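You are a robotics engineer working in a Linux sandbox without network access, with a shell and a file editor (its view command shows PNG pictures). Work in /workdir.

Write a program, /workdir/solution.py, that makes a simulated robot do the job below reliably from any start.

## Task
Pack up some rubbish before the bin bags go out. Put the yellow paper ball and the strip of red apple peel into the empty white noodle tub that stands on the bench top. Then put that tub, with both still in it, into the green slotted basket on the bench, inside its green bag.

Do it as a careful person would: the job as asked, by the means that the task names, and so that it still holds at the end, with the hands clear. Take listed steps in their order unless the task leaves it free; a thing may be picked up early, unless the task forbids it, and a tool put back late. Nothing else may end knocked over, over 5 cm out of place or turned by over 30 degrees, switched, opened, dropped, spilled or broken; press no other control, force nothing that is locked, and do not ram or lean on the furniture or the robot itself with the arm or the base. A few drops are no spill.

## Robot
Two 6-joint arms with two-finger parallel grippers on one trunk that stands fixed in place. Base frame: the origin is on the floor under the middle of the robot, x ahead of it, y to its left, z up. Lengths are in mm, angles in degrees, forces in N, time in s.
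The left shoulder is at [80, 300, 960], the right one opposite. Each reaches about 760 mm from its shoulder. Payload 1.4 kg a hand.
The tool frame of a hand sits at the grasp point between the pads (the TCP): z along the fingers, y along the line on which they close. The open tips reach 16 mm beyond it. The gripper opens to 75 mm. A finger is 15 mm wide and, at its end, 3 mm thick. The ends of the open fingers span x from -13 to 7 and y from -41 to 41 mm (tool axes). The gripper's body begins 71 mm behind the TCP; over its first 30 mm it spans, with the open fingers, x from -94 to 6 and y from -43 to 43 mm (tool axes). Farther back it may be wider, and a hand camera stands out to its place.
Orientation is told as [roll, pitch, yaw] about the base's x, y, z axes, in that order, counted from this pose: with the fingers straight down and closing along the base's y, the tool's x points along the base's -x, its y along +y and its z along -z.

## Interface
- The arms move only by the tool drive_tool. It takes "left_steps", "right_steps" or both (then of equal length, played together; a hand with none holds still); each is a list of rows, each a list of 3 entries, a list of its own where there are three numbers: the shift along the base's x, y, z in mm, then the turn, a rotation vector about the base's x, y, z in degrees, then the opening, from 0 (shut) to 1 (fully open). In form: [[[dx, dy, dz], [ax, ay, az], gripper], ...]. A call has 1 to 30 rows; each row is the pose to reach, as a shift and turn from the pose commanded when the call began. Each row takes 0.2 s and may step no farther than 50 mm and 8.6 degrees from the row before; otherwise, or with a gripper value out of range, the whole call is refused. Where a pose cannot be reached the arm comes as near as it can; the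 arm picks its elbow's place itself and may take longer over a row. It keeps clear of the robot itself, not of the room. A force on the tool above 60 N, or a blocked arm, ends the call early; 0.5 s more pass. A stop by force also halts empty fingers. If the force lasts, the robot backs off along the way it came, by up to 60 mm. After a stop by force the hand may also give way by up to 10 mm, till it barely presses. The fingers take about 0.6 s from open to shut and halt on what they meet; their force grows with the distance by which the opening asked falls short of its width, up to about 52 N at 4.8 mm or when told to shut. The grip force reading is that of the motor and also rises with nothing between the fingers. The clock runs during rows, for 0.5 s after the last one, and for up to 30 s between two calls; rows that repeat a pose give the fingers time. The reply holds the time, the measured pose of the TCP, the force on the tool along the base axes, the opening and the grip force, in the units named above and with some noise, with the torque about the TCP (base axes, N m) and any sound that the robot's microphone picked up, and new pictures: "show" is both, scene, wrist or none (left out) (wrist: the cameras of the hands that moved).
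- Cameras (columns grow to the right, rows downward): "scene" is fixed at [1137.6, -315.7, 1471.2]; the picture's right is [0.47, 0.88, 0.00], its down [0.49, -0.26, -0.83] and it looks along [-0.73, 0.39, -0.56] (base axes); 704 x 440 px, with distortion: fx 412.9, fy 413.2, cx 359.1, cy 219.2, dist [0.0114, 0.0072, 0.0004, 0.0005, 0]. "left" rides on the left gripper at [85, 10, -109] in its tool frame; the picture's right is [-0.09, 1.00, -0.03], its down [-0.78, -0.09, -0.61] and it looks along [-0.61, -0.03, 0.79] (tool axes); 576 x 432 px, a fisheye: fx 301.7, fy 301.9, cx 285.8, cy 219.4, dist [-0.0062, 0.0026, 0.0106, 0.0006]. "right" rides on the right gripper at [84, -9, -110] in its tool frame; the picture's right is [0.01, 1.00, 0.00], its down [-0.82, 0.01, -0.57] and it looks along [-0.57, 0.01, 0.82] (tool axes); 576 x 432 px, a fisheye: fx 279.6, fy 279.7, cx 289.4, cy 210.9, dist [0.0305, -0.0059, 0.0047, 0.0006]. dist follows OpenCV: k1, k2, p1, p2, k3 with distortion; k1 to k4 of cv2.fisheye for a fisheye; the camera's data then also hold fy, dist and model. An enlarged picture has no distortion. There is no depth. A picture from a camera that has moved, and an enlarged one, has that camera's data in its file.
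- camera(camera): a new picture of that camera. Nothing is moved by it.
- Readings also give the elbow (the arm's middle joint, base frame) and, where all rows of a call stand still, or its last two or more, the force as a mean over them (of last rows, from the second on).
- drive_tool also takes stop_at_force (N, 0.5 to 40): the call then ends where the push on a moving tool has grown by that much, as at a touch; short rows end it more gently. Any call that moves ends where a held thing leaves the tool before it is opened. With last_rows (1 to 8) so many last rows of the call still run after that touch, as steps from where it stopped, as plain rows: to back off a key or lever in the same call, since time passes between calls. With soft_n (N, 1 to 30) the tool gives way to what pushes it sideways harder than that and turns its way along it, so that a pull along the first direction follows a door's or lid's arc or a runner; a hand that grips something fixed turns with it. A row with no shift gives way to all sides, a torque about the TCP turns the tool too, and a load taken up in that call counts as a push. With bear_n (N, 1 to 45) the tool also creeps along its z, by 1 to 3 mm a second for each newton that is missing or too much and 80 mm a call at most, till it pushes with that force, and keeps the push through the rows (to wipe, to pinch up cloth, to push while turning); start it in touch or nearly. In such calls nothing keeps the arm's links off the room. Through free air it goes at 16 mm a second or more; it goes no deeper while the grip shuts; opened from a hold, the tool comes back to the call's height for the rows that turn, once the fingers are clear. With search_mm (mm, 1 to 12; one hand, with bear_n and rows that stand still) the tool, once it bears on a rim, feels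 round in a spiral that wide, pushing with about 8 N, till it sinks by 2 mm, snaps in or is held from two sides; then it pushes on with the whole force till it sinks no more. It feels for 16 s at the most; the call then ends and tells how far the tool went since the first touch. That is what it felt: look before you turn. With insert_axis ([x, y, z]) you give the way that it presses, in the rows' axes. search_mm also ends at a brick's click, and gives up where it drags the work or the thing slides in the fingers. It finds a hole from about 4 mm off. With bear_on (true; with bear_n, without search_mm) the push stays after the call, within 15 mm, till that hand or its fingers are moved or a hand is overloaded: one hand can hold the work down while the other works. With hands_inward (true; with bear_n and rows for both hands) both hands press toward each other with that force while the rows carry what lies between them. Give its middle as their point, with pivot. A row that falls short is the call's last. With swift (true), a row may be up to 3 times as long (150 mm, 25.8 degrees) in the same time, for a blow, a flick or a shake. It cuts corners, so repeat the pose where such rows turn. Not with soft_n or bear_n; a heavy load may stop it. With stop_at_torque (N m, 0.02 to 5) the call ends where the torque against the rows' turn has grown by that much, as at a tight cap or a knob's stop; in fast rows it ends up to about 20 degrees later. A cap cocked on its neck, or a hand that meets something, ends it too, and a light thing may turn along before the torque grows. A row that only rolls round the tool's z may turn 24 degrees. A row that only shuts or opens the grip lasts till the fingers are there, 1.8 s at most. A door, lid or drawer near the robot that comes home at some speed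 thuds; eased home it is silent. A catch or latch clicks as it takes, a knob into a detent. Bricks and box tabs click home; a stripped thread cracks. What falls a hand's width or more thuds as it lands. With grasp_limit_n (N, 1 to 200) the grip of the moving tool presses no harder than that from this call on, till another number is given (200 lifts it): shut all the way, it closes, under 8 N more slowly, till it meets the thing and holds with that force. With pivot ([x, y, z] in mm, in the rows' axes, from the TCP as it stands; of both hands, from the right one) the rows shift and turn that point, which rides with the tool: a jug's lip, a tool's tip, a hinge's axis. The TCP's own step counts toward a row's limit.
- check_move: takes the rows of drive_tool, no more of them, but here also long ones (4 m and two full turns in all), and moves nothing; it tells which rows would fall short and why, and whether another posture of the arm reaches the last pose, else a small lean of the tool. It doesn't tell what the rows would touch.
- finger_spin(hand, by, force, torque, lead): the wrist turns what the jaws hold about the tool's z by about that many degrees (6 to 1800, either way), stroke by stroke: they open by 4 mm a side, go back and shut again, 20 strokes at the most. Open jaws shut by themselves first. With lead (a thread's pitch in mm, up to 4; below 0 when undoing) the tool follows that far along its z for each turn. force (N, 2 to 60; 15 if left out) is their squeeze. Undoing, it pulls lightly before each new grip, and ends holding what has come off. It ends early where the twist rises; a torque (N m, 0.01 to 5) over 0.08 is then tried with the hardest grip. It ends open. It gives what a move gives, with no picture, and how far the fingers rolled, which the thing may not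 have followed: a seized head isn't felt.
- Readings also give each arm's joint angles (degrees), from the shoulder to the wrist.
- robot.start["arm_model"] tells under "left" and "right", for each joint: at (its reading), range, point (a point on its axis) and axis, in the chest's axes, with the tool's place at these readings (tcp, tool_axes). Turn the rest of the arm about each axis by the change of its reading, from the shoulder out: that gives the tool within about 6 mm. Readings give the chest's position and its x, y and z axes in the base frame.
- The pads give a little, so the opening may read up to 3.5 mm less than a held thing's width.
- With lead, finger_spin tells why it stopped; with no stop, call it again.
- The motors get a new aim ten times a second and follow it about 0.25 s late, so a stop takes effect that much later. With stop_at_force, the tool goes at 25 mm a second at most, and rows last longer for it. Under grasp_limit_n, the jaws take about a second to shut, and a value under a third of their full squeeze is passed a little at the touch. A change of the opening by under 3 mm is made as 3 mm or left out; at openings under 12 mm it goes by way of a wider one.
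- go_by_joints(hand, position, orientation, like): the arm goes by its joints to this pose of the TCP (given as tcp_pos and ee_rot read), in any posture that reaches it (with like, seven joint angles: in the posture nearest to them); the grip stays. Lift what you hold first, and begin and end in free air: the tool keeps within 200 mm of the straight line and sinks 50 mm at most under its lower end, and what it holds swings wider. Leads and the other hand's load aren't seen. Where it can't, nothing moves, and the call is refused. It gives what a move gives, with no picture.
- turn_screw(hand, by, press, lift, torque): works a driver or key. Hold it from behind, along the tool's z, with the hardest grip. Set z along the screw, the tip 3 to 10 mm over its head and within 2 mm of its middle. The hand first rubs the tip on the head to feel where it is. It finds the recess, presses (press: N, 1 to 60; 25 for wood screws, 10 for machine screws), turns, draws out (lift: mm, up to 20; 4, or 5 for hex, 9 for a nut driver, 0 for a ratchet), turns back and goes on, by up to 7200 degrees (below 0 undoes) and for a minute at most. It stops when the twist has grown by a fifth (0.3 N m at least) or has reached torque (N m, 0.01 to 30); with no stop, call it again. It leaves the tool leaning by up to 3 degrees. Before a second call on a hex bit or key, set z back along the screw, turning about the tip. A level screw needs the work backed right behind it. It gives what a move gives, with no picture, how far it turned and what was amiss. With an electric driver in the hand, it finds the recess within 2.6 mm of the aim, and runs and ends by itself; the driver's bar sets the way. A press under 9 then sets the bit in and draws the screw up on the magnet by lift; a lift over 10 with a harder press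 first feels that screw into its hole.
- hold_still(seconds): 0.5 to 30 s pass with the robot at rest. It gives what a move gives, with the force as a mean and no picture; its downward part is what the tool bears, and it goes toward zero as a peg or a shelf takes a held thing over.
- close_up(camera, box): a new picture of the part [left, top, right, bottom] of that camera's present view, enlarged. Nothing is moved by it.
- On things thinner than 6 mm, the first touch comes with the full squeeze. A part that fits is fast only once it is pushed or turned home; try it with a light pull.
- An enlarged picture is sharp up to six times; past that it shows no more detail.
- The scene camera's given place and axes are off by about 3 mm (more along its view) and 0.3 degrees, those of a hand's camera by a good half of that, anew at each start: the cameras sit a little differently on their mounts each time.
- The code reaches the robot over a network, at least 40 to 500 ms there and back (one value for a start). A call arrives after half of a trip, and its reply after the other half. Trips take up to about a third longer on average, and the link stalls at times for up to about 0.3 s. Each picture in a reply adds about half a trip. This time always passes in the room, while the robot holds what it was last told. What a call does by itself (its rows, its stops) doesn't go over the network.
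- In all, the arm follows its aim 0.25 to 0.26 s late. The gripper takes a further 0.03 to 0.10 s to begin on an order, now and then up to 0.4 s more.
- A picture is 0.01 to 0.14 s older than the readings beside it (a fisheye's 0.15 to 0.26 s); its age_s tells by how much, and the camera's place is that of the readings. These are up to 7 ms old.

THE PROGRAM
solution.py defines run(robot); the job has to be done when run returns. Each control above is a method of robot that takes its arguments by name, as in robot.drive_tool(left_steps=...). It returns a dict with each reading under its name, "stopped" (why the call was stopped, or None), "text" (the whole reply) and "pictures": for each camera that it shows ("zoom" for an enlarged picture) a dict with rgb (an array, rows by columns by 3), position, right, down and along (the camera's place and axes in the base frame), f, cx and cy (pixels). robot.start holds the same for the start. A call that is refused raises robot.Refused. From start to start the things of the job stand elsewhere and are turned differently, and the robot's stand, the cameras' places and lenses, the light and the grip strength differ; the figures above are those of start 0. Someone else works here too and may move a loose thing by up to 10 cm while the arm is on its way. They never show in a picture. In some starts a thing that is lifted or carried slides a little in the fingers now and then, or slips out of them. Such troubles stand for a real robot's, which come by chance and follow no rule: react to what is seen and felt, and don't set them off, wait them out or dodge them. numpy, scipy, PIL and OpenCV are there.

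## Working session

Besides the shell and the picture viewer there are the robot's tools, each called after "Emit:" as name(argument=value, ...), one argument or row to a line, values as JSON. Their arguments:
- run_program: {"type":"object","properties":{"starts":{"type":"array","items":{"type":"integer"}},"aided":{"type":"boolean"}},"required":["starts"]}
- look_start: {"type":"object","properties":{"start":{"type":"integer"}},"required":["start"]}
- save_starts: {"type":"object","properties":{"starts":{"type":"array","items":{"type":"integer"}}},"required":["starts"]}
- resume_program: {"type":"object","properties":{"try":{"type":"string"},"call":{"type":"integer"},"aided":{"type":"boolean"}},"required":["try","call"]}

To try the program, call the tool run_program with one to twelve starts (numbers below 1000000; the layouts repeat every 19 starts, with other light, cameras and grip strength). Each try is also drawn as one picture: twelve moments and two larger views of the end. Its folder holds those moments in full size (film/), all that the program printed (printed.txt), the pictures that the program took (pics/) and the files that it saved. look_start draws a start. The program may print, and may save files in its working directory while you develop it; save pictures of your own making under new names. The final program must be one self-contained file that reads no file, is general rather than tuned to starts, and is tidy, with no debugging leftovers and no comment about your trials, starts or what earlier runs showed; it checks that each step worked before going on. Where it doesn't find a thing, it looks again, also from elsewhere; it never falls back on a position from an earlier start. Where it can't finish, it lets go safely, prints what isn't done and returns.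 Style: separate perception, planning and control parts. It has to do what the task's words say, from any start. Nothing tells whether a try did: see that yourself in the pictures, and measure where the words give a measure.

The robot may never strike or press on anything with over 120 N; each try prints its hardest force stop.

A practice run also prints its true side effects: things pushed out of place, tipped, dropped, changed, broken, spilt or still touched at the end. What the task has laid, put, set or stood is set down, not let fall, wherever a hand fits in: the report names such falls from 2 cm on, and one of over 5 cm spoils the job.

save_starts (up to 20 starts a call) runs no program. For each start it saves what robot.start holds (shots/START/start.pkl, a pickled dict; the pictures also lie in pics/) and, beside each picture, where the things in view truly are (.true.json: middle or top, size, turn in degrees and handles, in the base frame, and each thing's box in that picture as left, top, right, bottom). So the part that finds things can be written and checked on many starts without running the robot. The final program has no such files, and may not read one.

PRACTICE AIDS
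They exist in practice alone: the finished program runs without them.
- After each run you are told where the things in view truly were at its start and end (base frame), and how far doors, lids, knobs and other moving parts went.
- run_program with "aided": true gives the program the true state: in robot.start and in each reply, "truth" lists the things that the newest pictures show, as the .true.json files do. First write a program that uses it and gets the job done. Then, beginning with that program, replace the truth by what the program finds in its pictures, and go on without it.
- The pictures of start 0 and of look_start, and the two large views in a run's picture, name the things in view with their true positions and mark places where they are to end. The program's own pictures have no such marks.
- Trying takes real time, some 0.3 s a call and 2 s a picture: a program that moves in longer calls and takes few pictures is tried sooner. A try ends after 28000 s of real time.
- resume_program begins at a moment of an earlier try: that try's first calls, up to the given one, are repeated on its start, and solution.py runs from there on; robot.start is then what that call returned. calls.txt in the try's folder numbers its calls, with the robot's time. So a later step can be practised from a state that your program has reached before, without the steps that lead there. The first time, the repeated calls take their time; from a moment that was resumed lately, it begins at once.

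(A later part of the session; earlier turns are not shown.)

```bash
cd /workdir; cat src/c_plan.py src/d_arm.py
```

```text
# ---------------------------------------------------------------------------------------------
# Planning
# ---------------------------------------------------------------------------------------------

FINGERS_DOWN = np.diag([-1.0, 1.0, -1.0])
FULL_OPENING = 75.0
PEEL_GRIP_PLACES = (4, 9, 6, 12)
RIM_PITCHES = (19, 28)
RIM_OPENING = 45.0
RIM_RELEASE_OPENING = 14.0


class Kinematics:
    """Closed-form model of one arm: base swing, shoulder, elbow, wrist pitch, wrist swing, roll.

    Poses are those of the real hand, which is turned by `skew` about the TCP against the hand as the motors read it.
    """
    LOW = np.array([-140.0, -88, 2, -88, 2, -118])
    HIGH = np.array([140.0, 118, 175, 88, 178, 118])
    SHOULDER_AHEAD, UPPER_ARM, FOREARM, WRIST_LINK = 20.0, 264.0, 252.24, 74.0
    FOREARM_BEND = np.arctan2(60, 245)
    WRIST_IN_TOOL = np.array([-44.0, 0.0, -166.3])
    LONGEST_STRETCH = 503.0

    def __init__(self, model, chest):
        self.base = np.array([*model["point"][0][:2], model["point"][1][2]]) + chest
        self.skew = np.eye(3)

    def as_read(self, pose):
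        return Pose(pose.p, self.skew.T @ pose.R)

    def as_real(self, pose):
        return Pose(pose.p, self.skew @ pose.R)

    def bearing(self, point):
        return np.degrees(np.arctan2(point[1] - self.base[1], point[0] - self.base[0]))

    def reach(self, points):
        return np.linalg.norm((points - self.base)[..., :2], axis=-1)

    def joints(self, pose):
        """Joint angles for the poses, and by how much each pose is out of range (0 if it is within)."""
        pose = self.as_read(pose)
        wrist = pose.point(self.WRIST_IN_TOOL) - self.base
        swing = np.arctan2(wrist[..., 1], wrist[..., 0])
        c, s, z = np.cos(swing), np.sin(swing), pose.R[..., 2]
        lean = np.arctan2(z[..., 0] * c + z[..., 1] * s, -z[..., 2])
        aside = np.arcsin(np.clip(z[..., 1] * c - z[..., 0] * s, -1, 1))
        ahead = np.stack([np.cos(lean) * c, np.cos(lean) * s, np.sin(lean)], -1)
        roll = np.arctan2((ahead * pose.R[..., 1]).sum(-1), -(ahead * pose.R[..., 0]).sum(-1))
        out = np.hypot(wrist[..., 0], wrist[..., 1]) - self.SHOULDER_AHEAD - self.WRIST_LINK * np.sin(lean)
        up = wrist[..., 2] + self.WRIST_LINK * np.cos(lean)
        stretch, a, b = np.hypot(out, up), self.UPPER_ARM, self.FOREARM
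        bend = np.arccos(np.clip((stretch ** 2 - a * a - b * b) / (2 * a * b), -1, 1))
        shoulder = np.arctan2(out, up) - np.arctan2(b * np.sin(bend), a + b * np.cos(bend))
        elbow = bend + self.FOREARM_BEND
        q = np.degrees(np.stack([swing, shoulder, elbow, np.pi - lean - shoulder - elbow, np.pi / 2 - aside, roll], -1))
        beyond = (excess(q - self.HIGH + 5) + excess(self.LOW + 5 - q)).sum(-1)
        return q, beyond + excess(stretch - self.LONGEST_STRETCH)

    def frames(self, q):
        """The tool's pose and the places of the elbow, the forearm's end, the wrist and the wrist's motor."""
        swing, shoulder, elbow, pitch, aside, roll = np.moveaxis(q, -1, 0)
        heading = turn("z", swing)

        def link(angle, length):
            return heading @ turn("y", angle) @ UP * length

        at_elbow = self.base + heading[..., 0] * self.SHOULDER_AHEAD + link(shoulder, self.UPPER_ARM)
        at_pitch = at_elbow + link(shoulder + elbow - np.degrees(self.FOREARM_BEND), self.FOREARM)
        total = shoulder + elbow + pitch
        wrist = at_pitch + link(total, self.WRIST_LINK)
        R = heading @ turn("zxy", -roll, 90 - aside, total - 180) @ FINGERS_DOWN
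        tool = self.as_real(Pose(wrist - R @ self.WRIST_IN_TOOL, R))
        return tool, at_elbow, at_pitch, wrist, wrist + link(total - 90, 55)

    def pose(self, q):
        return self.frames(q)[0]

    def link_spheres(self, q):
        """Centres and radii of spheres that cover the arm from the elbow to the wrist."""
        _, elbow, pitch, wrist, motor = self.frames(q)
        centres = [elbow + t * (pitch - elbow) for t in np.linspace(0, 1, 6)] + [wrist, motor]
        return np.stack(centres, -2), np.full(len(centres), 38.0)


class HandShape:
    """Spheres (x, y, z, radius), in the tool frame, along the edges of the hand and of its camera."""
    FINGER_EDGE = strung([(7, 25, -68), (7, 25, -48), (6, 2, 16), (-7, 2, 16), (-94, 25, -54), (-94, 25, -68)], 11)
    PLATE_EDGE = strung([(6, 0, -64), (6, 36, -64), (0, 43, -72), (-84, 43, -72), (-94, 36, -64), (-94, 0, -64),
                         (-94, 15, -110), (-84, 43, -84), (0, 43, -84)], 25)

    def __init__(self, camera_at):
        housing = camera_at + [7, 0, -9]
        stick = strung([(-15, 0, housing[2] - 4), housing - [0, 0, 4]], 20)
        self.camera = np.vstack([np.c_[stick, np.full(len(stick), 6.0)], [*housing, 16.0]])

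    def body(self, opening):
        half = np.vstack([self.FINGER_EDGE + [0, opening / 2, 0], self.PLATE_EDGE])
        edges = np.vstack([half, half * [1, -1, 1]])
        motor = [(-44, 0, z, 29) for z in (-110, -135)]
        return np.vstack([np.c_[edges, np.zeros(len(edges))], motor])

    def whole(self, opening):
        return np.vstack([self.body(opening), self.camera])


def room_outside(vessel, foot, points):
    """Distance from the points to a vessel taken as solid; negative within it."""
    d = points - foot
    aside = np.hypot(d[..., 0], d[..., 1]) - vessel.radius_at(d[..., 2])
    above = d[..., 2] - vessel.height
    return np.where((aside > 0) & (above > 0), np.hypot(aside, above), np.maximum(aside, above))


def room_inside(vessel, foot, points):
    """Distance to a vessel's wall for points that have to stay within it or above it."""
    d = points - foot
    aside = vessel.radius_at(d[..., 2]) - np.hypot(d[..., 0], d[..., 1])
    above = d[..., 2] - vessel.height
    return np.where((aside > 0) & (above > 0), np.hypot(aside, above), np.maximum(aside, above))


def least_room(room, pose, spheres):
    return (room(pose.place(spheres[:, :3])) - spheres[:, 3]).min(-1)


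@dataclass
class Obstacles:
    """Upright things on the bench, as (vessel, foot) pairs."""
    solids: list

    def room(self, points):
        free = np.full(points.shape[:-1], 1000.0)
        for vessel, foot in self.solids:
            free = np.minimum(free, room_outside(vessel, foot, points))
        return free


def hand_axes(yaw, pitch, roll):
    """Fingers down, pitched so that the camera sinks, rolled so that one finger sinks, then yawed."""
    return turn("yxz", -pitch, roll, yaw) @ FINGERS_DOWN


def backed_off(pose, distance):
    """The pose withdrawn along a line halfway between the fingers' own direction and the vertical."""
    return pose.shifted(distance * unit(UP - pose.R[..., 2]))


def lowest_tip(pose, opening):
    return pose.place([(x, side * opening / 2, 16) for x in (-7, 6) for side in (-1, 1)])[..., 2].min(-1)


TUB_FLARE = np.degrees(np.arctan2(TUB.rim - TUB.foot, TUB.height))


def rim_grip(side, pitch):
    """The tool's pose, in the tub's frame, with the tub's wall between the pads."""
    return Pose(np.array([0, side * (TUB.rim - 0.8), TUB.height - 3.0]), hand_axes(0, pitch, -side * TUB_FLARE))


def tub_spheres(tub_in_tool):
    return np.c_[tub_in_tool.place(TUB_POINTS), np.zeros(len(TUB_POINTS))]


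@dataclass
class Choice:
    """A planned pose, the numbers that it was made from, its cost, and any poses that lead in to it."""
    pose: Pose
    numbers: np.ndarray
    cost: float
    way: list = None

    @property
    def feasible(self):
        return self.cost < 150


def choose(pose_of, cost, bounds, rounds, like=None):
    """The cheapest pose within the bounds, or close to an earlier choice."""
    if like is None:
        x, _ = best_of(cost, bounds, rounds)
    else:
        x, _ = best_of(lambda x: cost(x) + 0.02 * ((x.T - like.numbers) ** 2).sum(-1), around(like.numbers, 15), 25, 80)
    return Choice(pose_of(x), x, cost(x[:, None])[0])


def cheapest(choices):
    return min(choices, key=lambda choice: choice.cost)


def shared_spot(foot, bare, kinematics):
    """A place for the tub, near where it is, that is bare and well within the reach of both arms."""
    spots = grid(foot, 300, 10)
    beyond = sum(excess(kin.reach(spots) - 540) for kin in kinematics)
    return spots[(0.1 * np.linalg.norm(spots - foot, axis=1) + excess(90 - bare.room(spots)) + 3 * beyond).argmin()]


class Planner:
    """Chooses poses and paths for one arm."""
    MOST_TUB_LEAN = 15.0

    def __init__(self, kinematics, camera):
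        self.kin, self.camera, self.shape = kinematics, camera, HandShape(camera.p)

    def strain(self, pose):
        return 30 * self.kin.joints(pose)[1]

    def room(self, pose, spheres, obstacles):
        centres, radii = self.kin.link_spheres(self.kin.joints(pose)[0])
        return np.minimum(least_room(obstacles.room, pose, spheres), (obstacles.room(centres) - radii).min(-1))

    def approach_cost(self, pose, opening, bench, obstacles, way):
        """Cost of being out of reach or too near to something, at a grasp and on the way in to it."""
        spheres = self.shape.whole(opening)
        upper = spheres[spheres[:, 2] < -30]
        cost = 8 * excess(20 - least_room(lambda x: x[..., 2] - bench, pose, upper))
        for at in (pose, backed_off(pose, way / 2), backed_off(pose, way)):
            room = self.room(at, spheres, obstacles)
            cost = cost + self.strain(at) + 0.6 * excess(22 - room) + 5 * excess(8 - room)
        return cost

    def rest(self, eye, sights):
        """A folded pose, swung outward as far as it takes to keep out of an eye's lines of sight."""
        q = np.array([[swing * np.sign(self.kin.base[1]), -25, 95, 75, 90, 0] for swing in (0, 25, 50, 75)], float)
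        body = np.concatenate([self.kin.link_spheres(q)[0], self.kin.pose(q).place([(0, 0, 0), (-44, 0, -80)])], 1)
        lines = np.vstack([strung([eye, sight], 25) for sight in sights])
        clear = np.linalg.norm(body[:, :, None] - lines, axis=-1).min((1, 2))
        return self.kin.pose(q[np.minimum(clear, 130).argmax()])

    def lookouts(self, bench):
        """High poses from which the hand's camera sees the bench, each with the place in the middle of its sight."""
        inward = -np.sign(self.kin.base[1])
        for swing, shoulder, elbow in ((32, 22, 54), (-5, 22, 54), (0, -5, 90), (48, -5, 88)):
            pose = self.kin.pose(np.array([swing * inward, shoulder, elbow, 83, 90, 0], float))
            eye = pose.times(self.camera)
            sight = eye.R @ turn("x", 21) @ UP
            yield pose, eye.p + sight * (bench - eye.p[2]) / sight[2]

    def viewpoint(self, target, height, obstacles):
        """A pose in which the hand's camera looks down on the target, past the fingers."""
        bearing, spheres = self.kin.bearing(target), self.shape.whole(FULL_OPENING)

        def pose_of(x):
            R = turn("zxyz", x[3], x[4], -x[5], bearing) @ FINGERS_DOWN
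            return Pose(target + x[:3].T - R @ self.camera.p, R)

        def cost(x):
            pose = pose_of(x)
            right, down, along = np.einsum("nij,in->jn", pose.R @ self.camera.R, -x[:3])
            framing = (excess(abs(np.degrees(np.arctan2(right, along))) - 22)
                       + excess(abs(np.degrees(np.arctan2(down, along)) + 18) - 4))
            taste = 0.002 * (x[0] ** 2 + x[1] ** 2 + (x[2] - height) ** 2) + 0.08 * abs(x[3]) + 0.01 * x[4] ** 2
            return taste + 3 * framing + self.strain(pose) + 4 * excess(30 - self.room(pose, spheres, obstacles))

        bounds = [(-130, 130), (-130, 130), (height - 40, height + 60), (-100, 100), (-30, 30), (-25, 45)]
        return choose(pose_of, cost, bounds, 50)

    def ball_grasp(self, patch, obstacles, like=None):
        bearing, bench = self.kin.bearing(patch.middle), patch.middle[2] - BALL_MIDDLE

        def pose_of(x):
            R = hand_axes(bearing + x[0], x[1], x[2])
            return Pose(patch.middle - R @ np.array([-3.0, 0, 6]), R)

        def cost(x):
            taste = 0.05 * abs(x[0]) + 0.01 * (x[1] - 15) ** 2 + 0.06 * x[2] ** 2
            return taste + self.approach_cost(pose_of(x), Ball.opening, bench, obstacles, 100)

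        return choose(pose_of, cost, [(-125, 125), (-25, 55), (-25, 25)], 30, like)

    def peel_grasp(self, patch, beyond, obstacles, like=None):
        """Across the strip, with the fingertips on the bench. Their near corners reach lowest and do the gripping,
        so the TCP goes some way beyond the strip's middle."""
        bearing, bench = self.kin.bearing(patch.middle), patch.middle[2] - PEEL_MIDDLE

        def pose_of(x):
            R = hand_axes(bearing + x[0], x[1], x[2])
            pose = Pose(patch.middle - R[..., 0] * (beyond + 0.2 * x[1])[..., None] - R[..., 2] * 9, R)
            return pose.shifted((bench - lowest_tip(pose, 18))[..., None] * UP)

        def cost(x):
            askew = (bearing + x[0] - patch.heading + 90) % 180 - 90
            taste = 0.03 * abs(x[0]) + 0.02 * (x[1] - 7) ** 2 + 0.08 * x[2] ** 2 + 0.05 * askew ** 2
            return taste + self.approach_cost(pose_of(x), Peel.opening, bench, obstacles, 100)

        return choose(pose_of, cost, [(-125, 125), (-25, 55), (-25, 25)], 40, like)

    def tub_grasp(self, foot, grip, obstacles, like=None):
        """The place round the rim for a grip that is given in the tub's frame."""
        def pose_of(x):
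            return Pose(foot, turn("z", x[0])).times(grip)

        def cost(x):
            pose = pose_of(x)
            return self.approach_cost(pose, RIM_OPENING, foot[2], obstacles, 50) + 0.03 * abs(self.kin.joints(pose)[0][:, 5])

        grasp = choose(pose_of, cost, [(-180, 180)], 6, like)
        return replace(grasp, way=[backed_off(grasp.pose, height) for height in (35, 24, 8, 0)])

    def rim_grasp(self, foot, obstacles):
        """A grip on the tub's rim, as upright as the arm's reach allows, and its place."""
        for pitch in RIM_PITCHES:
            options = [(grip, self.tub_grasp(foot, grip, obstacles)) for grip in (rim_grip(1, pitch), rim_grip(-1, pitch))]
            grip, grasp = min(options, key=lambda option: option[1].cost)
            if grasp.feasible:
                break
        return grip, grasp

    def way_in(self, pose_of, end, rooms, climb, step, dislike=lambda pose: 0):
        """The choice, with poses that lead down to it as far from a vessel's wall as they can."""
        way = [end.numbers]
        for _ in range(int(np.ceil(climb / step))):
            def cost(x, below=way[-1]):
                pose = pose_of(x)
                change = 0.02 * ((x.T - below) ** 2 @ [1, 1, 0, 4, 4, 4])
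                tight = sum(0.1 * excess(22 - room) ** 2 for room in rooms(pose))
                return self.strain(pose) + change + tight + dislike(pose) + 0.004 * (x[0] ** 2 + x[1] ** 2)

            way.append(best_of(cost, around(way[-1] + [0, 0, step, 0, 0, 0], [15, 15, 0, 6, 8, 10]), 25, 80)[0])
        return replace(end, way=[pose_of(x) for x in reversed(way)])

    def release_in_tub(self, foot, load, opening, ball, obstacles, like=None):
        """The pose that brings the load (spheres in the tool frame) nearest to the tub's floor.

        It goes beside the ball if that is in already, else to one side, to leave room for what follows.
        """
        bearing, body = self.kin.bearing(foot), self.shape.body(opening)
        whole, middle = self.shape.whole(opening), load[:, :3].mean(0)

        def pose_of(x):
            R = hand_axes(bearing + x[3], x[4], x[5])
            return Pose(foot + np.einsum("...ij,j...->...i", turn("z", bearing + x[3]), x[:3]) - R @ middle, R)

        def inside(points):
            return room_inside(TUB, foot, points)

        def beside(points):
            return np.minimum(room_outside(TUB, foot, points), points[..., 2] - foot[2] - 25)

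        def rooms(pose):
            return least_room(inside, pose, body), least_room(inside, pose, load), least_room(beside, pose, self.shape.camera)

        def lowest(pose):
            return least_room(lambda points: points[..., 2] - foot[2], pose, load)

        def cost(x):
            pose = pose_of(x)
            fall, (hand_room, load_room, camera_room) = lowest(pose) - 5, rooms(pose)
            total = abs(fall) + 10 * excess(-fall) + 10 * excess(fall - 30) + 0.01 * abs(x[3]) + 0.004 * x[5] ** 2
            total += self.strain(pose) + self.strain(backed_off(pose, 25)) + 0.3 * excess(x[4] - 35)
            total += 4 * (excess(6 - hand_room) + excess(5 - load_room) + excess(10 - camera_room))
            total += 3 * excess(12 - self.room(pose, whole, obstacles))
            if ball is None:
                return total + 0.35 * excess(16 - abs((pose.point(middle) - foot) @ turn("z", bearing)[:, 1]))
            gap = least_room(lambda points: np.linalg.norm(points - ball, axis=-1), pose, np.vstack([body, load]))
            return total + 3 * excess(BALL_RADIUS - gap)

        sectors = [None] if like else [(-125, -15), (-15, 15), (15, 125)]
        end = cheapest(choose(pose_of, cost, [(-30, 40), (-40, 40), (10, 70), yaws, (5, 50), (-30, 30)], 60, like)
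                       for yaws in sectors)
        return self.way_in(pose_of, end, rooms, TUB.height + 12 - lowest(end.pose), 16)

    def release_in_basket(self, foot, tub_in_tool, like=None):
        """The pose that has the held tub as deep in the basket as the hand fits."""
        bearing, hand, tub = self.kin.bearing(foot), self.shape.body(RIM_RELEASE_OPENING), tub_spheres(tub_in_tool)
        middle = tub_in_tool.point(TUB_MIDDLE)

        def pose_of(x):
            R = turn("zxyz", x[3], x[4], x[5], bearing) @ FINGERS_DOWN
            return Pose(foot + x[:3].T - R @ middle, R)

        def inside(points):
            return room_inside(BASKET_INSIDE, foot, points)

        def off_wall(points):
            return np.maximum(inside(points), room_outside(BASKET, foot, points))

        def lean(pose):
            return np.degrees(np.arccos(np.clip((pose.R @ tub_in_tool.R)[..., 2, 2], -1, 1)))

        def rooms(pose):
            hand_room = np.minimum(least_room(inside, pose, hand), least_room(off_wall, pose, self.shape.camera))
            return hand_room, least_room(inside, pose, tub)

        def lowest(pose):
            return least_room(lambda points: points[..., 2] - foot[2], pose, tub)

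        def cost(x):
            pose = pose_of(x)
            hand_room, tub_room = rooms(pose)
            tight = excess(10 - hand_room) + excess(6 - tub_room) + excess(4 - lowest(pose))
            taste = 0.02 * abs(x[3]) + 4 * excess(lean(pose) - self.MOST_TUB_LEAN)
            return x[2] - TUB.height / 2 + self.strain(pose) + 10 * tight + taste

        end = choose(pose_of, cost, [(-40, 40), (-40, 40), (45, 150), (-35, 60), (-35, 35), (-45, 25)], 100, like)
        climb = BASKET_WITH_BAG.height + 8 - lowest(end.pose)
        return self.way_in(pose_of, end, rooms, climb, 22, lambda pose: 0.011 * lean(pose) ** 2)

    def above(self, pose, height):
        """The pose, raised straight up and leant as far as that takes to stay within reach."""
        bearing, leans = np.radians(self.kin.bearing(pose.p)), np.array(sorted(np.arange(-30.0, 62.0, 2.0), key=abs))
        R = turn_by(np.outer(leans, [np.sin(bearing), -np.cos(bearing), 0])) @ pose.R
        return Pose(pose.p + height * UP, R[self.strain(Pose(pose.p + height * UP, R)).argmin()])

    def stand_off(self, pose, target, distance):
        """The pose, moved without a turn so that the camera has the target in full view beyond the fingertips."""
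        eye = target - distance * pose.R @ self.camera.R @ turn("x", 21) @ UP
        return self.above(Pose(eye - pose.R @ self.camera.p, pose.R), 0)

    def path(self, start, goal, spheres, bench, obstacles):
        """Poses from start to goal along straight lines in joint space, by way of higher ones where needed."""
        def lifted(pose, height):
            return self.kin.joints(self.above(pose, height))[0]

        def room(q):
            pose = self.kin.pose(q)
            return np.minimum(self.room(pose, spheres, obstacles), least_room(lambda x: x[..., 2] - bench - 45, pose, spheres))

        first, last = self.kin.joints(start)[0], self.kin.joints(goal)[0]
        heights = (0, 40, 80, 130, 190)
        ups, downs = [lifted(start, h) for h in heights], [lifted(goal, h) for h in heights]
        ends = np.minimum(room(np.array([first, last])), 25)
        best, least = None, np.inf
        for up in ups:
            for down in downs:
                q = strung([first, up, down, last], 4.0)
                run = np.r_[0, np.cumsum(np.linalg.norm(np.diff(q, axis=0), axis=1))]
                wanted = np.minimum(25, np.minimum(ends[0] + run, ends[1] + run[-1] - run))
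                cost = run[-1] + 12 * excess(wanted - room(q)).max()
                if cost < least:
                    best, least = q, cost
        return [self.kin.pose(q) for q in best[1:]]


# ---------------------------------------------------------------------------------------------
# Control
# ---------------------------------------------------------------------------------------------

def separation(a, b):
    """Distance between two poses, where a degree of turn counts as 5.5 mm."""
    return max(np.linalg.norm(b.p - a.p), 5.5 * np.linalg.norm(turn_between(a.R, b.R)), 1e-6)


def paced(way, speed):
    """One pose for each row along the way, easing in and out; speed is in mm a second."""
    run = np.r_[0, np.cumsum([separation(a, b) for a, b in zip(way, way[1:])])]
    count = int(np.ceil(run[-1] / (0.2 * speed))) + 2
    pace = np.minimum(1, np.minimum(np.arange(count) + 1, count - np.arange(count)) / 3)
    marks = np.interp(np.cumsum(pace) / pace.sum() * run[-1], run, np.arange(len(way)))
    index = np.minimum(marks.astype(int), len(way) - 2)
    return [way[i].toward(way[i + 1], mark - i) for i, mark in zip(index, marks)]


def within_row_limits(start, poses):
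    rows = []
    for a, b in zip([start] + poses, poses):
        count = int(np.ceil(separation(a, b) / 46))
        rows += [a.toward(b, (i + 1) / count) for i in range(count)]
    return rows


class Trouble(Exception):
    """A step didn't work."""
    weight = 1


class DeadEnd(Trouble):
    """A step didn't work, and another go is unlikely to help."""
    weight = 5


def in_reach(choice, name):
    if not choice.feasible:
        raise DeadEnd(f"{name} is out of reach")
    return choice


class Arm:
    """One arm: turns absolute poses into the robot's relative rows and keeps the latest readings."""
    MOST_ROWS = 30

    def __init__(self, robot, side):
        self.robot, self.side, self.reading = robot, side, robot.start
        self.aim, self.opening = self.read_pose, self.width
        self.camera = self.read_pose.inverse().times(View(robot.start["pictures"][side]).pose)
        self.kin = Kinematics(robot.start["arm_model"][side], np.array(robot.start["chest position"]))
        self.plan = Planner(self.kin, self.camera)
        self.trail = np.outer([1, -1], [0.25, 0.7, 0.6, 0.45, 0.3, 0.3])
        self.load = np.empty((0, 4))

    @property
    def read_pose(self):
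        return Pose(np.array(self.reading[self.side + "_tcp_pos"], float),
                    turn("xyz", *self.reading[self.side + "_ee_rot"]) @ FINGERS_DOWN)

    @property
    def pose(self):
        return self.kin.as_real(self.read_pose)

    @property
    def width(self):
        return self.reading[self.side + "_gripper_width"]

    @property
    def joints(self):
        return self.kin.joints(self.pose)[0]

    @property
    def lead(self):
        """How far each joint is aimed ahead of where it is."""
        return self.kin.joints(self.kin.as_real(self.aim))[0] - self.joints

    def look(self):
        view = View(self.robot.camera(camera=self.side)["pictures"][self.side])
        view.pose = self.pose.times(self.read_pose.inverse().times(view.pose))
        return view

    def drive(self, aims, **options):
        """Play one aim a row; aims are poses as the motors read them."""
        grip = float(np.clip(self.opening / FULL_OPENING, 0, 1))
        aims = within_row_limits(self.aim, aims)
        size = int(np.ceil(len(aims) / np.ceil(len(aims) / self.MOST_ROWS)))
        for first in range(0, len(aims), size):
            part = aims[first:first + size]
            rows = [[(aim.p - self.aim.p).tolist(), turn_between(self.aim.R, aim.R).tolist(), grip] for aim in part]
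            self.reading = self.robot.drive_tool(**{self.side + "_steps": rows}, **options)
            if self.reading["stopped"]:
                self.aim = self.read_pose
                raise Trouble(f"the {self.side} arm was stopped: {self.reading['stopped']}")
            self.aim = part[-1]

    def follow(self, way, speed=160.0, free=True):
        """Move through the poses. Each soft joint is aimed ahead by as much as it has been seen to trail in free air."""
        before, lead, aims = self.joints, self.lead, []
        for pose in paced([self.pose] + list(way), speed):
            q = self.kin.joints(pose)[0]
            step, before = q - before, q
            lead = lead + (np.where(step > 0, self.trail[0], self.trail[1]) - lead) * np.minimum(0.7, abs(step) / 0.3)
            aims.append(self.kin.as_read(self.kin.pose(q + lead)))
        self.drive(aims)
        if free:
            seen = np.clip(before + lead - self.joints, -2, 2)
            for trail, moved in zip(self.trail, (step > 0.25, step < -0.25)):
                trail[moved] += 0.3 * (seen - trail)[moved]

    def settle(self, goal):
        """Creep onto a nearby pose, with too little lead rather than too much, so as not to overshoot it."""
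        wanted = self.kin.joints(goal)[0]
        for _ in range(3):
            if np.linalg.norm(goal.p - self.pose.p) < 3.5:
                break
            missing = wanted - self.joints
            lead = np.sign(missing) * np.clip(np.sign(missing) * self.lead, 0.6 * abs(self.trail).min(0), 1.5)
            aim = np.where(abs(missing) > 0.15, wanted + lead, self.joints + self.lead)
            self.drive(paced([self.aim, self.kin.as_read(self.kin.pose(aim))], 60))

    def wait(self):
        """Give the fingers time to get where they were told."""
        self.drive([self.aim] * 8)

    def shut(self, force):
        self.opening = 0.0
        self.drive([self.aim] * 2, grasp_limit_n=force)

    def open(self, opening):
        """Let go. Fingers that meet something on their way out give way again with the next move."""
        self.opening, self.load = min(opening, FULL_OPENING), np.empty((0, 4))
        self.drive([self.aim] * 2)
        if self.width < self.opening - 1.5:
            self.opening = self.width - 4
```

```bash
cd /workdir; cat src/e_task.py; cat src/x_fault.py src/x_log.py
```

```text
@dataclass
class Hold:
    """What the fingers have closed on: where they took it, the opening that frees it and, for the tub, how it sits."""
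    kind: type
    taken_from: Pose
    opening: float
    tub_in_tool: Pose = None


class Job:
    """The steps of the task. Each one looks before it acts, checks its outcome and raises Trouble if that is wrong."""
    LITTER_FORCE, TUB_FORCE = 10, 20

    def __init__(self, robot):
        self.overview = Overview(robot)
        self.right, self.left = self.arms = Arm(robot, "right"), Arm(robot, "left")
        self.basket = find_bag(self.overview.view, self.overview.middle, self.overview.WORK_SPAN)
        self.tub = self.hold = None
        self.busy = self.left
        self.bench_as_read = {}
        self.in_tub, self.let_go_at, self.grips = {}, {}, dict.fromkeys(LITTER, 0)
        self.tub_in_basket = False

    # Moving about

    def obstacles(self, with_tub=True):
        solids = [(BASKET_WITH_BAG, self.basket), (TUB, self.tub if with_tub else None)]
        return Obstacles([solid for solid in solids if solid[1] is not None])

    def on_bench(self, arm, place, height=0.0):
        """The place at a height above the bench, as this arm reads the bench's height."""
        return np.r_[place[:2], self.bench_as_read.get(arm, self.overview.bench) + height]

    def travel(self, arm, goal):
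        if self.busy is not arm:
            self.park()
        self.busy = arm
        carries_tub = self.hold is not None and self.hold.kind is TubWall
        spheres = np.vstack([arm.plan.shape.whole(arm.opening), arm.load])
        way = arm.plan.path(arm.pose, goal, spheres, self.overview.bench, self.obstacles(not carries_tub))
        arm.follow(way, 110 if carries_tub else 160)

    def rise(self, arm, height):
        missing = self.overview.bench + height - arm.pose.p[2]
        if missing > 10:
            arm.follow([arm.plan.above(arm.pose, part * missing) for part in (0.25, 0.5, 0.75, 1)], 100)

    def park(self):
        """Fold the working arm away, out of the other's way and of the fixed camera's sight."""
        if self.busy:
            sights = [self.overview.middle] + [foot + 100 * UP for _, foot in self.obstacles().solids]
            self.travel(self.busy, self.busy.plan.rest(self.overview.view.pose.p, sights))
        self.busy = None

    def check_hold(self, arm):
        if not self.holds(arm):
            raise Trouble(f"{self.hold.kind.name} isn't in the fingers")

    def holds(self, arm):
        return self.hold is not None and self.hold.kind.held_widths[0] < arm.width < self.hold.kind.held_widths[1]

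    def let_go(self, arm):
        self.let_go_at[self.hold.kind] = arm.pose.p
        opening, self.hold = self.hold.opening, None
        arm.open(opening)

    # Looking

    def search(self, find, likely=None):
        """Look over the bench with the hands' cameras till the finder gives something; None if it never does."""
        for arm in self.arms:
            lookouts = list(arm.plan.lookouts(self.overview.bench))
            if likely is not None:
                near = self.on_bench(arm, likely)
                viewpoint = arm.plan.viewpoint(near, 290, self.obstacles())
                lookouts = [(viewpoint.pose, near)] * int(viewpoint.feasible) + lookouts
            for pose, near in lookouts:
                self.travel(arm, pose)
                found = find(arm.look(), near)
                print("search", near, found)  # DEBUG
                if found is not None:
                    return found
        return None

    def survey(self):
        """Find the basket and the tub."""
        self.park()
        self.overview.look()
        self.tub, self.basket = self.overview.tub(), self.overview.basket()
        print("survey", self.tub, self.basket)  # DEBUG
        if self.basket is None:
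            self.basket = self.search(lambda view, near: find_bag(view, near, 250))
        if self.basket is None:
            raise DeadEnd("the basket wasn't found")
        if self.tub is None:
            self.tub = self.search(find_tub)
        if self.tub is None:
            raise DeadEnd("the tub wasn't found")

    def sight_tub(self, arm, view, slack):
        near = self.on_bench(arm, self.tub)
        finder = TubFinder(view, near)
        seen = finder.standing(near, 36, slack)
        if seen.share < 0.75:
            seen = max(seen, finder.standing(near, 124, slack), key=lambda fit: fit.share)
        print("sight", arm.side, seen.foot, seen.axis * 57.3, round(seen.share, 2))  # DEBUG
        if not seen.sure:
            raise Trouble("the tub isn't where it was")
        return seen

    def gauge_by_tub(self, arm, pose):
        """Find the tub from a stand-off to a pose at it, and tell whether it is still in its place.

        As it stands upright on the bench, it also shows how the hand is really turned and how high the arm reads the bench.
        """
        expected = self.on_bench(arm, self.tub)
        self.travel(arm, arm.plan.stand_off(pose, expected + 55 * UP, 260))
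        seen = self.sight_tub(arm, arm.look(), 7)
        righting = levelling(seen.axis)
        arm.kin.skew = righting @ arm.kin.skew
        self.tub = arm.pose.p + righting @ (seen.foot - arm.pose.p)
        print("   foot", self.tub, "skew", turn_between(np.eye(3), arm.kin.skew))  # DEBUG
        if np.linalg.norm(self.tub - expected) > 30:
            return False
        self.bench_as_read[arm] = self.tub[2]
        self.overview.note_bench(self.tub[2])
        return True

    def line_up_with_tub(self, arm, plan):
        """Go to the start of a planned way down to the tub. Gives that plan, and the rim's small shift as seen from there."""
        for _ in range(5):
            choice = in_reach(plan(), "the tub")
            if not self.gauge_by_tub(arm, choice.pose):
                continue
            choice = in_reach(plan(choice), "the tub")
            arm.follow([arm.plan.above(choice.way[0], 20), choice.way[0]], 100)
            seen = self.sight_tub(arm, arm.look(), 2)
            shift = seen.foot + TUB.height * (seen.axis - UP) - self.on_bench(arm, self.tub)
            print("   shift", shift)  # DEBUG
            if np.linalg.norm(shift[:2]) < 20:
                return choice, shift
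            self.tub = self.tub + shift
        raise Trouble("the tub's place is in doubt")

    def inspect_tub(self):
        """Look into the tub from above and note what lies where in it."""
        for _ in range(3):
            for arm in sorted(self.arms, key=lambda arm: arm is not self.busy):
                aimed_at = self.on_bench(arm, self.tub)
                viewpoint = arm.plan.viewpoint(aimed_at, 280, self.obstacles())
                if viewpoint.feasible:
                    break
            self.travel(arm, viewpoint.pose)
            view = arm.look()
            self.tub = self.sight_tub(arm, view, 1).foot
            if np.linalg.norm(self.tub - aimed_at) < 35:
                break
        self.in_tub = {kind: place - self.tub for kind, place in litter_in_tub(view, self.tub).items()
                       if kind in self.let_go_at}
        print("in tub", {k.name: v for k, v in self.in_tub.items()})  # DEBUG

    @staticmethod
    def sight_litter(arm, kind, near):
        found = find_litter(arm.look(), kind, near, 150, 25)
        found = [patch for patch in found if patch.misses(near) < 20] + [patch for patch in found if patch.doubt < 7]
        print("sight", kind.name, found[:1])  # DEBUG
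        if not found:
            raise Trouble(f"{kind.name} isn't where it was")
        return found[0]

    def lies_free(self, patch):
        """Whether the patch is on the robot's part of the bench, and not something seen within the tub."""
        return (min(arm.kin.reach(patch.middle) for arm in self.arms) < 780
                and patch.misses(self.tub + TUB_MIDDLE) > TUB.foot)

    def locate(self, kind):
        """The litter on the bench; None if it shows in the tub, or nowhere."""
        def find(view, near):
            return next(filter(self.lies_free, find_litter(view, kind, near + kind.middle_height * UP, 350, 4.5)), None)

        if kind in self.let_go_at:
            self.park()
        self.overview.look()
        patch = self.overview.litter(kind, self.lies_free)
        if patch is None and self.busy:
            self.park()
            return self.locate(kind)
        if patch is None and kind in self.let_go_at:
            self.inspect_tub()
        if patch is None and kind not in self.in_tub:
            patch = self.search(find, self.let_go_at.get(kind))
        print("locate", patch)  # DEBUG
        return patch

    # The litter

    def litter_grasp(self, arm, kind, patch, like=None):
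        """On its edge the peel is a wedge that may squeeze out, so each new grip takes it at another place."""
        if kind is Ball:
            return arm.plan.ball_grasp(patch, self.obstacles(), like)
        beyond = PEEL_GRIP_PLACES[self.grips[Peel] % len(PEEL_GRIP_PLACES)]
        return arm.plan.peel_grasp(patch, beyond, self.obstacles(), like)

    def touch_bench(self, arm, pose):
        """Go down by small steps till the hand stops following them: the fingertips then rest on the bench."""
        arm.follow([backed_off(pose, 14), pose.shifted(4 * UP)], 45, free=False)
        for depth in (2, 8, 14, 20, 26):
            before = arm.pose.p[2]
            arm.follow([pose.shifted(-depth * UP)], 45, free=False)
            print("touch", depth, before - pose.p[2], arm.pose.p - pose.p)  # DEBUG
            if before - arm.pose.p[2] < 3 and arm.pose.p[2] > pose.p[2] - depth + 6:
                break
        self.bench_as_read[arm] = lowest_tip(arm.pose, arm.opening)

    def close_in(self, arm, kind, patch, grasp):
        """Bring the open fingers round the litter, looking again at each height. Gives where it lies."""
        heights, sightings, tolerance = [100, 45, 0], [], 7
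        for _ in range(12):
            print("grasp", patch.middle, grasp.numbers, grasp.cost)  # DEBUG
            height = heights.pop(0)
            touching = height == 0 and kind is Peel
            if height == 100:
                self.travel(arm, backed_off(grasp.pose, height))
            elif touching:
                self.touch_bench(arm, grasp.pose)
            else:
                start = 0.7 * np.linalg.norm(arm.pose.p - grasp.pose.p) + 0.3 * height
                arm.follow([backed_off(grasp.pose, start), backed_off(grasp.pose, height)], 70, free=height > 0)
            seen = self.sight_litter(arm, kind, patch.middle)
            sightings = sightings + [seen] if seen.misses(patch.middle) < 14 else [seen]
            level = self.on_bench(arm, seen.middle, kind.middle_height)[2]
            before, patch = patch, replace(seen, middle=triangulate(kind, sightings, level, 1.5 if touching else 7))
            print("in tool", arm.pose.local(patch.middle))  # DEBUG
            moved = kind.moved(before, patch)
            grasp = in_reach(self.litter_grasp(arm, kind, patch, None if moved else grasp), kind.name)
            if moved:
                heights = [100, 45, 0]
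            elif height == 0:
                if np.linalg.norm(grasp.pose.p - arm.pose.p) < tolerance:
                    return patch
                heights, tolerance = [0], tolerance + 4
            if height == 0:
                arm.follow([backed_off(arm.pose, 60 if moved else 20)], 70, free=False)
        raise Trouble(f"the fingers don't get round {kind.name}")

    def pick_up(self, kind, patch):
        for arm in self.arms:
            patch.middle = self.on_bench(arm, patch.middle, kind.middle_height)
            grasp = self.litter_grasp(arm, kind, patch)
            if grasp.feasible:
                break
        arm.opening = kind.opening
        patch = self.close_in(arm, kind, patch, in_reach(grasp, kind.name))
        self.grips[kind] += 1
        arm.shut(self.LITTER_FORCE)
        arm.load, self.hold = kind.load(arm.pose, patch), Hold(kind, arm.pose, arm.width + 6)
        self.check_hold(arm)
        arm.follow([backed_off(arm.pose, 80)], 100, free=False)
        self.check_hold(arm)
        return arm

    def put_in_tub(self, arm):
        opening = self.hold.opening

        def plan(like=None):
            foot = self.on_bench(arm, self.tub)
            ball = foot + self.in_tub[Ball] if Ball in self.in_tub else None
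            return arm.plan.release_in_tub(foot, arm.load, opening, ball, self.obstacles(with_tub=False), like)

        release, _ = self.line_up_with_tub(arm, plan)
        print("release", release.numbers, release.cost)  # DEBUG
        self.check_hold(arm)
        arm.follow(release.way[1:-1], 70, free=False)
        arm.settle(release.pose)
        print("release lag", arm.pose.p - release.pose.p)  # DEBUG
        self.let_go(arm)
        arm.follow([release.way[-2]], 70, free=False)
        arm.open(opening + 12)
        arm.opening = arm.width - 4
        arm.follow(release.way[-3::-1], 100, free=False)

    def bin_litter(self, kind):
        """Get it into the tub. A peel that has been let go and shows nowhere may lie under the ball, so that passes."""
        patch = self.locate(kind)
        if patch is not None:
            self.put_in_tub(self.pick_up(kind, patch))
            self.inspect_tub()
            if kind not in self.in_tub:
                raise Trouble(f"{kind.name} doesn't show in the tub")
        elif kind not in self.in_tub and not (kind is Peel and kind in self.let_go_at):
            raise DeadEnd(f"{kind.name} wasn't found")

    # The tub

    def take_tub(self, arm, grip):
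        def plan(like=None):
            return arm.plan.tub_grasp(self.on_bench(arm, self.tub), grip, self.obstacles(with_tub=False), like)

        arm.opening = RIM_OPENING
        grasp, shift = self.line_up_with_tub(arm, plan)
        *way, pose = [pose.shifted(np.clip(shift, -6, 6) / 2) for pose in grasp.way[1:]]
        arm.follow(way, 70)
        arm.settle(pose)
        print("grasp lag", arm.pose.p - pose.p, grasp.cost)  # DEBUG
        arm.shut(self.TUB_FORCE)
        self.hold = Hold(TubWall, arm.pose, RIM_RELEASE_OPENING, grip.inverse())
        self.check_hold(arm)
        arm.follow([arm.plan.above(pose, 40)], 70)
        self.sight_held_tub(arm)

    def sight_held_tub(self, arm):
        """Note how the tub sits in the fingers now."""
        self.check_hold(arm)
        expected = arm.pose.times(self.hold.tub_in_tool)
        seen = TubFinder(arm.look(), expected.p).held(arm.pose, self.hold.tub_in_tool)
        print("held", seen.foot - expected.p, (seen.axis - expected.R[:, 2]) * 57.3, round(seen.share, 2))  # DEBUG
        if seen.sure:
            self.hold.tub_in_tool = arm.pose.inverse().times(Pose(seen.foot, levelling(seen.axis).T))
        arm.load = tub_spheres(self.hold.tub_in_tool)

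    def set_down(self, arm, pose):
        self.travel(arm, backed_off(pose, 50))
        arm.follow([backed_off(pose, 10)], 60, free=False)
        arm.settle(pose)
        opening = self.hold.opening + 20
        self.let_go(arm)
        arm.open(opening)
        arm.follow([backed_off(pose, 60)], 70, free=False)

    def set_tub_down(self, arm, place):
        foot, grip = self.on_bench(arm, place), self.hold.tub_in_tool.inverse()
        self.set_down(arm, arm.plan.tub_grasp(foot, grip, self.obstacles(with_tub=False)).pose)
        self.tub = foot

    def bring_tub_near(self, arm):
        """Stand the tub on a bare place that both arms reach."""
        spot = shared_spot(self.tub, BareBench(self.overview.view, self.tub), [a.kin for a in self.arms])
        print("spot", spot)  # DEBUG
        self.take_tub(arm, arm.plan.rim_grasp(self.on_bench(arm, self.tub), self.obstacles(with_tub=False))[0])
        self.set_tub_down(arm, spot)
        self.survey()

    def misreading(self, arm):
        """By how much the arm's readings differ here from the fixed camera's, judged by the held tub."""
        expected = arm.pose.times(self.hold.tub_in_tool)
        seen = self.overview.held_tub(expected)
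        return np.zeros(3) if seen is None else 0.75 * (expected.point(TUB_MIDDLE) - seen)

    def carry_over_basket(self, arm):
        """Hold the tub over the basket, looking at both again. Gives the way down."""
        for _ in range(3):
            release = in_reach(arm.plan.release_in_basket(self.basket, self.hold.tub_in_tool), "the basket")
            self.travel(arm, release.way[0])
            self.sight_held_tub(arm)
            misreading = self.misreading(arm)
            before, seen = self.basket, self.overview.basket_near(self.basket)
            print("basket", before, seen, misreading)  # DEBUG
            self.basket = before if seen is None else seen
            if np.linalg.norm(self.basket - before) < 20:
                self.basket = (self.basket + before) / 2
                release = arm.plan.release_in_basket(self.basket + misreading, self.hold.tub_in_tool, release)
                print("end", release.numbers, release.cost)  # DEBUG
                if release.feasible:
                    return release
        raise Trouble("the tub can't be lined up with the basket")

    def put_tub_in_basket(self):
        arm = self.left
        self.survey()
        grip, grasp = arm.plan.rim_grasp(self.on_bench(arm, self.tub), self.obstacles(with_tub=False))
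        if not grasp.feasible:
            self.bring_tub_near(self.right)
            grip, _ = arm.plan.rim_grasp(self.on_bench(arm, self.tub), self.obstacles(with_tub=False))
        self.take_tub(arm, grip)
        release = self.carry_over_basket(arm)
        arm.follow(release.way, 50, free=False)
        print("end lag", arm.pose.p - release.pose.p)  # DEBUG
        self.let_go(arm)
        self.tub = None
        arm.follow(release.way[-2::-1], 80, free=False)

    def inspect_basket(self):
        """Look into the basket from above and note whether the tub is in it."""
        arm, floor = self.left, self.basket + 20 * UP
        arm.opening = FULL_OPENING
        self.travel(arm, arm.plan.viewpoint(floor + 60 * UP, 330, self.obstacles()).pose)
        view = arm.look()
        seen = TubFinder(view, floor).standing(floor, 48, 12)
        print("in basket", seen.foot - self.basket, seen.axis * 57.3, seen.share, list(litter_in_tub(view, seen.foot)))  # DEBUG
        self.tub_in_basket = seen.sure
        self.park()

    # The whole

    def stand_back(self):
        """Put down what the working hand holds, and lift that hand clear."""
        arm = self.busy
        if arm is None:
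            return
        if self.hold:
            arm.wait()
        if self.hold and not (self.holds(arm) and np.linalg.norm(arm.pose.p - self.hold.taken_from.p) > 15):
            self.let_go(arm)
        if self.hold and self.hold.kind is TubWall:
            if np.linalg.norm((arm.pose.p - self.basket)[:2]) < BASKET_WITH_BAG.rim:
                self.rise(arm, BASKET_WITH_BAG.height + TUB.height + 15)
            self.set_tub_down(arm, self.tub)
        elif self.hold:
            self.rise(arm, 150)
            self.set_down(arm, self.hold.taken_from)
        self.rise(arm, 290 if arm is self.left else 150)

    def carry_out(self):
        """Do what is still to do."""
        tub_handled = TubWall in self.let_go_at
        if tub_handled and self.basket is not None:
            self.inspect_basket()
        if self.tub_in_basket:
            return
        self.survey()
        if tub_handled:
            self.inspect_tub()
        for kind in LITTER:
            if kind not in self.in_tub:
                self.bin_litter(kind)
        self.put_tub_in_basket()
        self.inspect_basket()
        self.overview.close_up(self.basket + 120 * UP, 190)  # DEBUG
        if not self.tub_in_basket:
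            raise Trouble("the tub doesn't show in the basket")

    def left_undone(self):
        return ([f"{kind.name} wasn't seen in the tub" for kind in LITTER if kind not in self.in_tub]
                + ["the tub wasn't seen in the basket"] * (not self.tub_in_basket))


def run(robot):
    job, patience = Job(robot), 15
    job.left.open(0.0)
    while patience > -8:
        try:
            job.stand_back()
            if patience > 0:
                job.carry_out()
            job.park()
            break
        except (Trouble, robot.Refused) as trouble:
            print("TROUBLE", trouble)
            patience -= getattr(trouble, "weight", DeadEnd.weight)
    if job.hold:
        job.let_go(job.busy)
    print("Not done: " + "; ".join(job.left_undone()) if job.left_undone() else "Done.")


_plain = run
def run(robot):
    """practice harness: false beliefs stand for moved things, opened fingers for slips"""
    T = {t["name"] + str(t["size"][0]): np.array(t["centre"], float) for t in sorted(robot.start["truth"], key=lambda t: -t["centre"][1]) if "size" in t}
    tub = next(v for k, v in T.items() if k.startswith("noodle tub")); basket = next(v for k, v in T.items() if k.startswith("waste basket"))
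    rnd = np.random.default_rng(int(abs(robot.start["pictures"]["scene"]["f"]) * 100))
    def shift(at, others):
        for _ in range(200):
            a = rnd.uniform(0, 6.28); d = rnd.uniform(50, 100) * np.array([np.cos(a), np.sin(a), 0])
            if all(np.linalg.norm((at + d - o)[:2]) > r for o, r in others) and 390 < (at + d)[0] < 660: return d
        return 0 * d
    S = dict(fake=0, tubfake=0, located=set(), gauges=0, slip=None, slipped=set())
    locate, sight, gauge, sight_tub, drive, shut = Job.locate, Job.sight_litter, Job.line_up_with_tub, Job.sight_tub, Arm.drive, Arm.shut
    def my_locate(job, kind):
        S["job"] = job; p = locate(job, kind)
        if MOVES and p is not None and kind not in S["located"]:
            S["located"].add(kind); d = shift(p.middle, [(tub, 125)])
            p = S["patch"] = replace(p, middle=p.middle + d, heading=p.heading + rnd.uniform(-40, 40)); S["fake"] = rnd.integers(0, 4)
            print("FAULT moved", kind.name, -d, "after", S["fake"], "looks")
        return p
    def my_sight(arm, kind, near):
        if S["fake"] > 0:
            S["fake"] -= 1; return replace(S["patch"], middle=near, eye=arm.pose.times(arm.camera).p, length=49.5, breadth=49.5)
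        return sight(arm, kind, near)
    which = rnd.integers(1, 4)
    def my_gauge(job, arm, pose_at):
        S["gauges"] += 1
        if MOVES and S["gauges"] in (which, 3):
            d = shift(job.tub, [(basket, 215)]); job.tub = job.tub + d; S["tubfake"] = rnd.integers(0, 2)
            print("FAULT moved tub", -d, "after", S["tubfake"], "looks")
        return gauge(job, arm, pose_at)
    def my_sight_tub(job, arm, view, slack):
        if S["tubfake"] > 0:
            S["tubfake"] -= 1; return SeenTub(job.on_bench(arm, job.tub), UP, 1)
        return sight_tub(job, arm, view, slack)
    def my_shut(arm, force):
        shut(arm, force); S["slip"] = rnd.uniform(*SLIP_HEIGHTS) + arm.pose.p[2]
    def my_drive(arm, aims, **o):
        hold = "job" in S and S["job"].hold
        if hold and hold.kind.__name__ in SLIPS and hold.kind not in S["slipped"]:
            k = next((i for i, a in enumerate(aims) if a.p[2] > S["slip"]), None)
            if k is not None:
                S["slipped"].add(hold.kind); drive(arm, aims[:k + 1])
                print("FAULT slip", hold.kind.name, arm.pose.p[2] - hold.taken_from.p[2])
                arm.opening = arm.width + 22; drive(arm, [arm.aim] * 2); arm.opening = 0; drive(arm, [arm.aim] * 2)
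                raise Trouble("slipped")
        drive(arm, aims, **o)
    Job.locate, Job.sight_litter, Job.line_up_with_tub, Job.sight_tub, Arm.drive, Arm.shut = my_locate, staticmethod(my_sight), my_gauge, my_sight_tub, my_drive, my_shut
    _plain(robot)

import pickle as _pk, time as _tm
class Logged:
    def __init__(s, robot):
        s.r=robot; s.start=robot.start; s.Refused=robot.Refused; s.log=[('start',{},robot.start)]; s.n=0
    def __getattr__(s,name):
        def f(**k):
            r=getattr(s.r,name)(**k); s.n+=1; s.log.append((name,k,r))
            if name=='drive_tool':
                for h in('left','right'):
                    if h+'_steps' in k:
                        print(f"  #{s.n} t{r['t']} {h[0]} n{len(k[h+'_steps'])} d{np.round(k[h+'_steps'][-1][0]).tolist()} p{r[h+'_tcp_pos']} r{r[h+'_ee_rot']} F{r[h+'_wrist_force']} w{r[h+'_gripper_width']} g{r[h+'_grip_force']}",r['stopped'] or '',[l for l in r['text'].split('\n') if 'ound' in l or 'short' in l] or '')
            return r
        return f
    def save(s):
        for _,_,r in s.log:
            for p in r.get('pictures',{}).values():
                p['png']=cv2.imencode('.png',p.pop('rgb'))[1]
        _pk.dump(s.log,open('log.pkl','wb'))
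_run=run
def run(robot):
    np.set_printoptions(precision=1,suppress=True)
    L=Logged(robot)
    import contextlib
    with open('out.txt','w') as f, contextlib.redirect_stdout(f):
        try: _run(L)
        finally: L.save()
```

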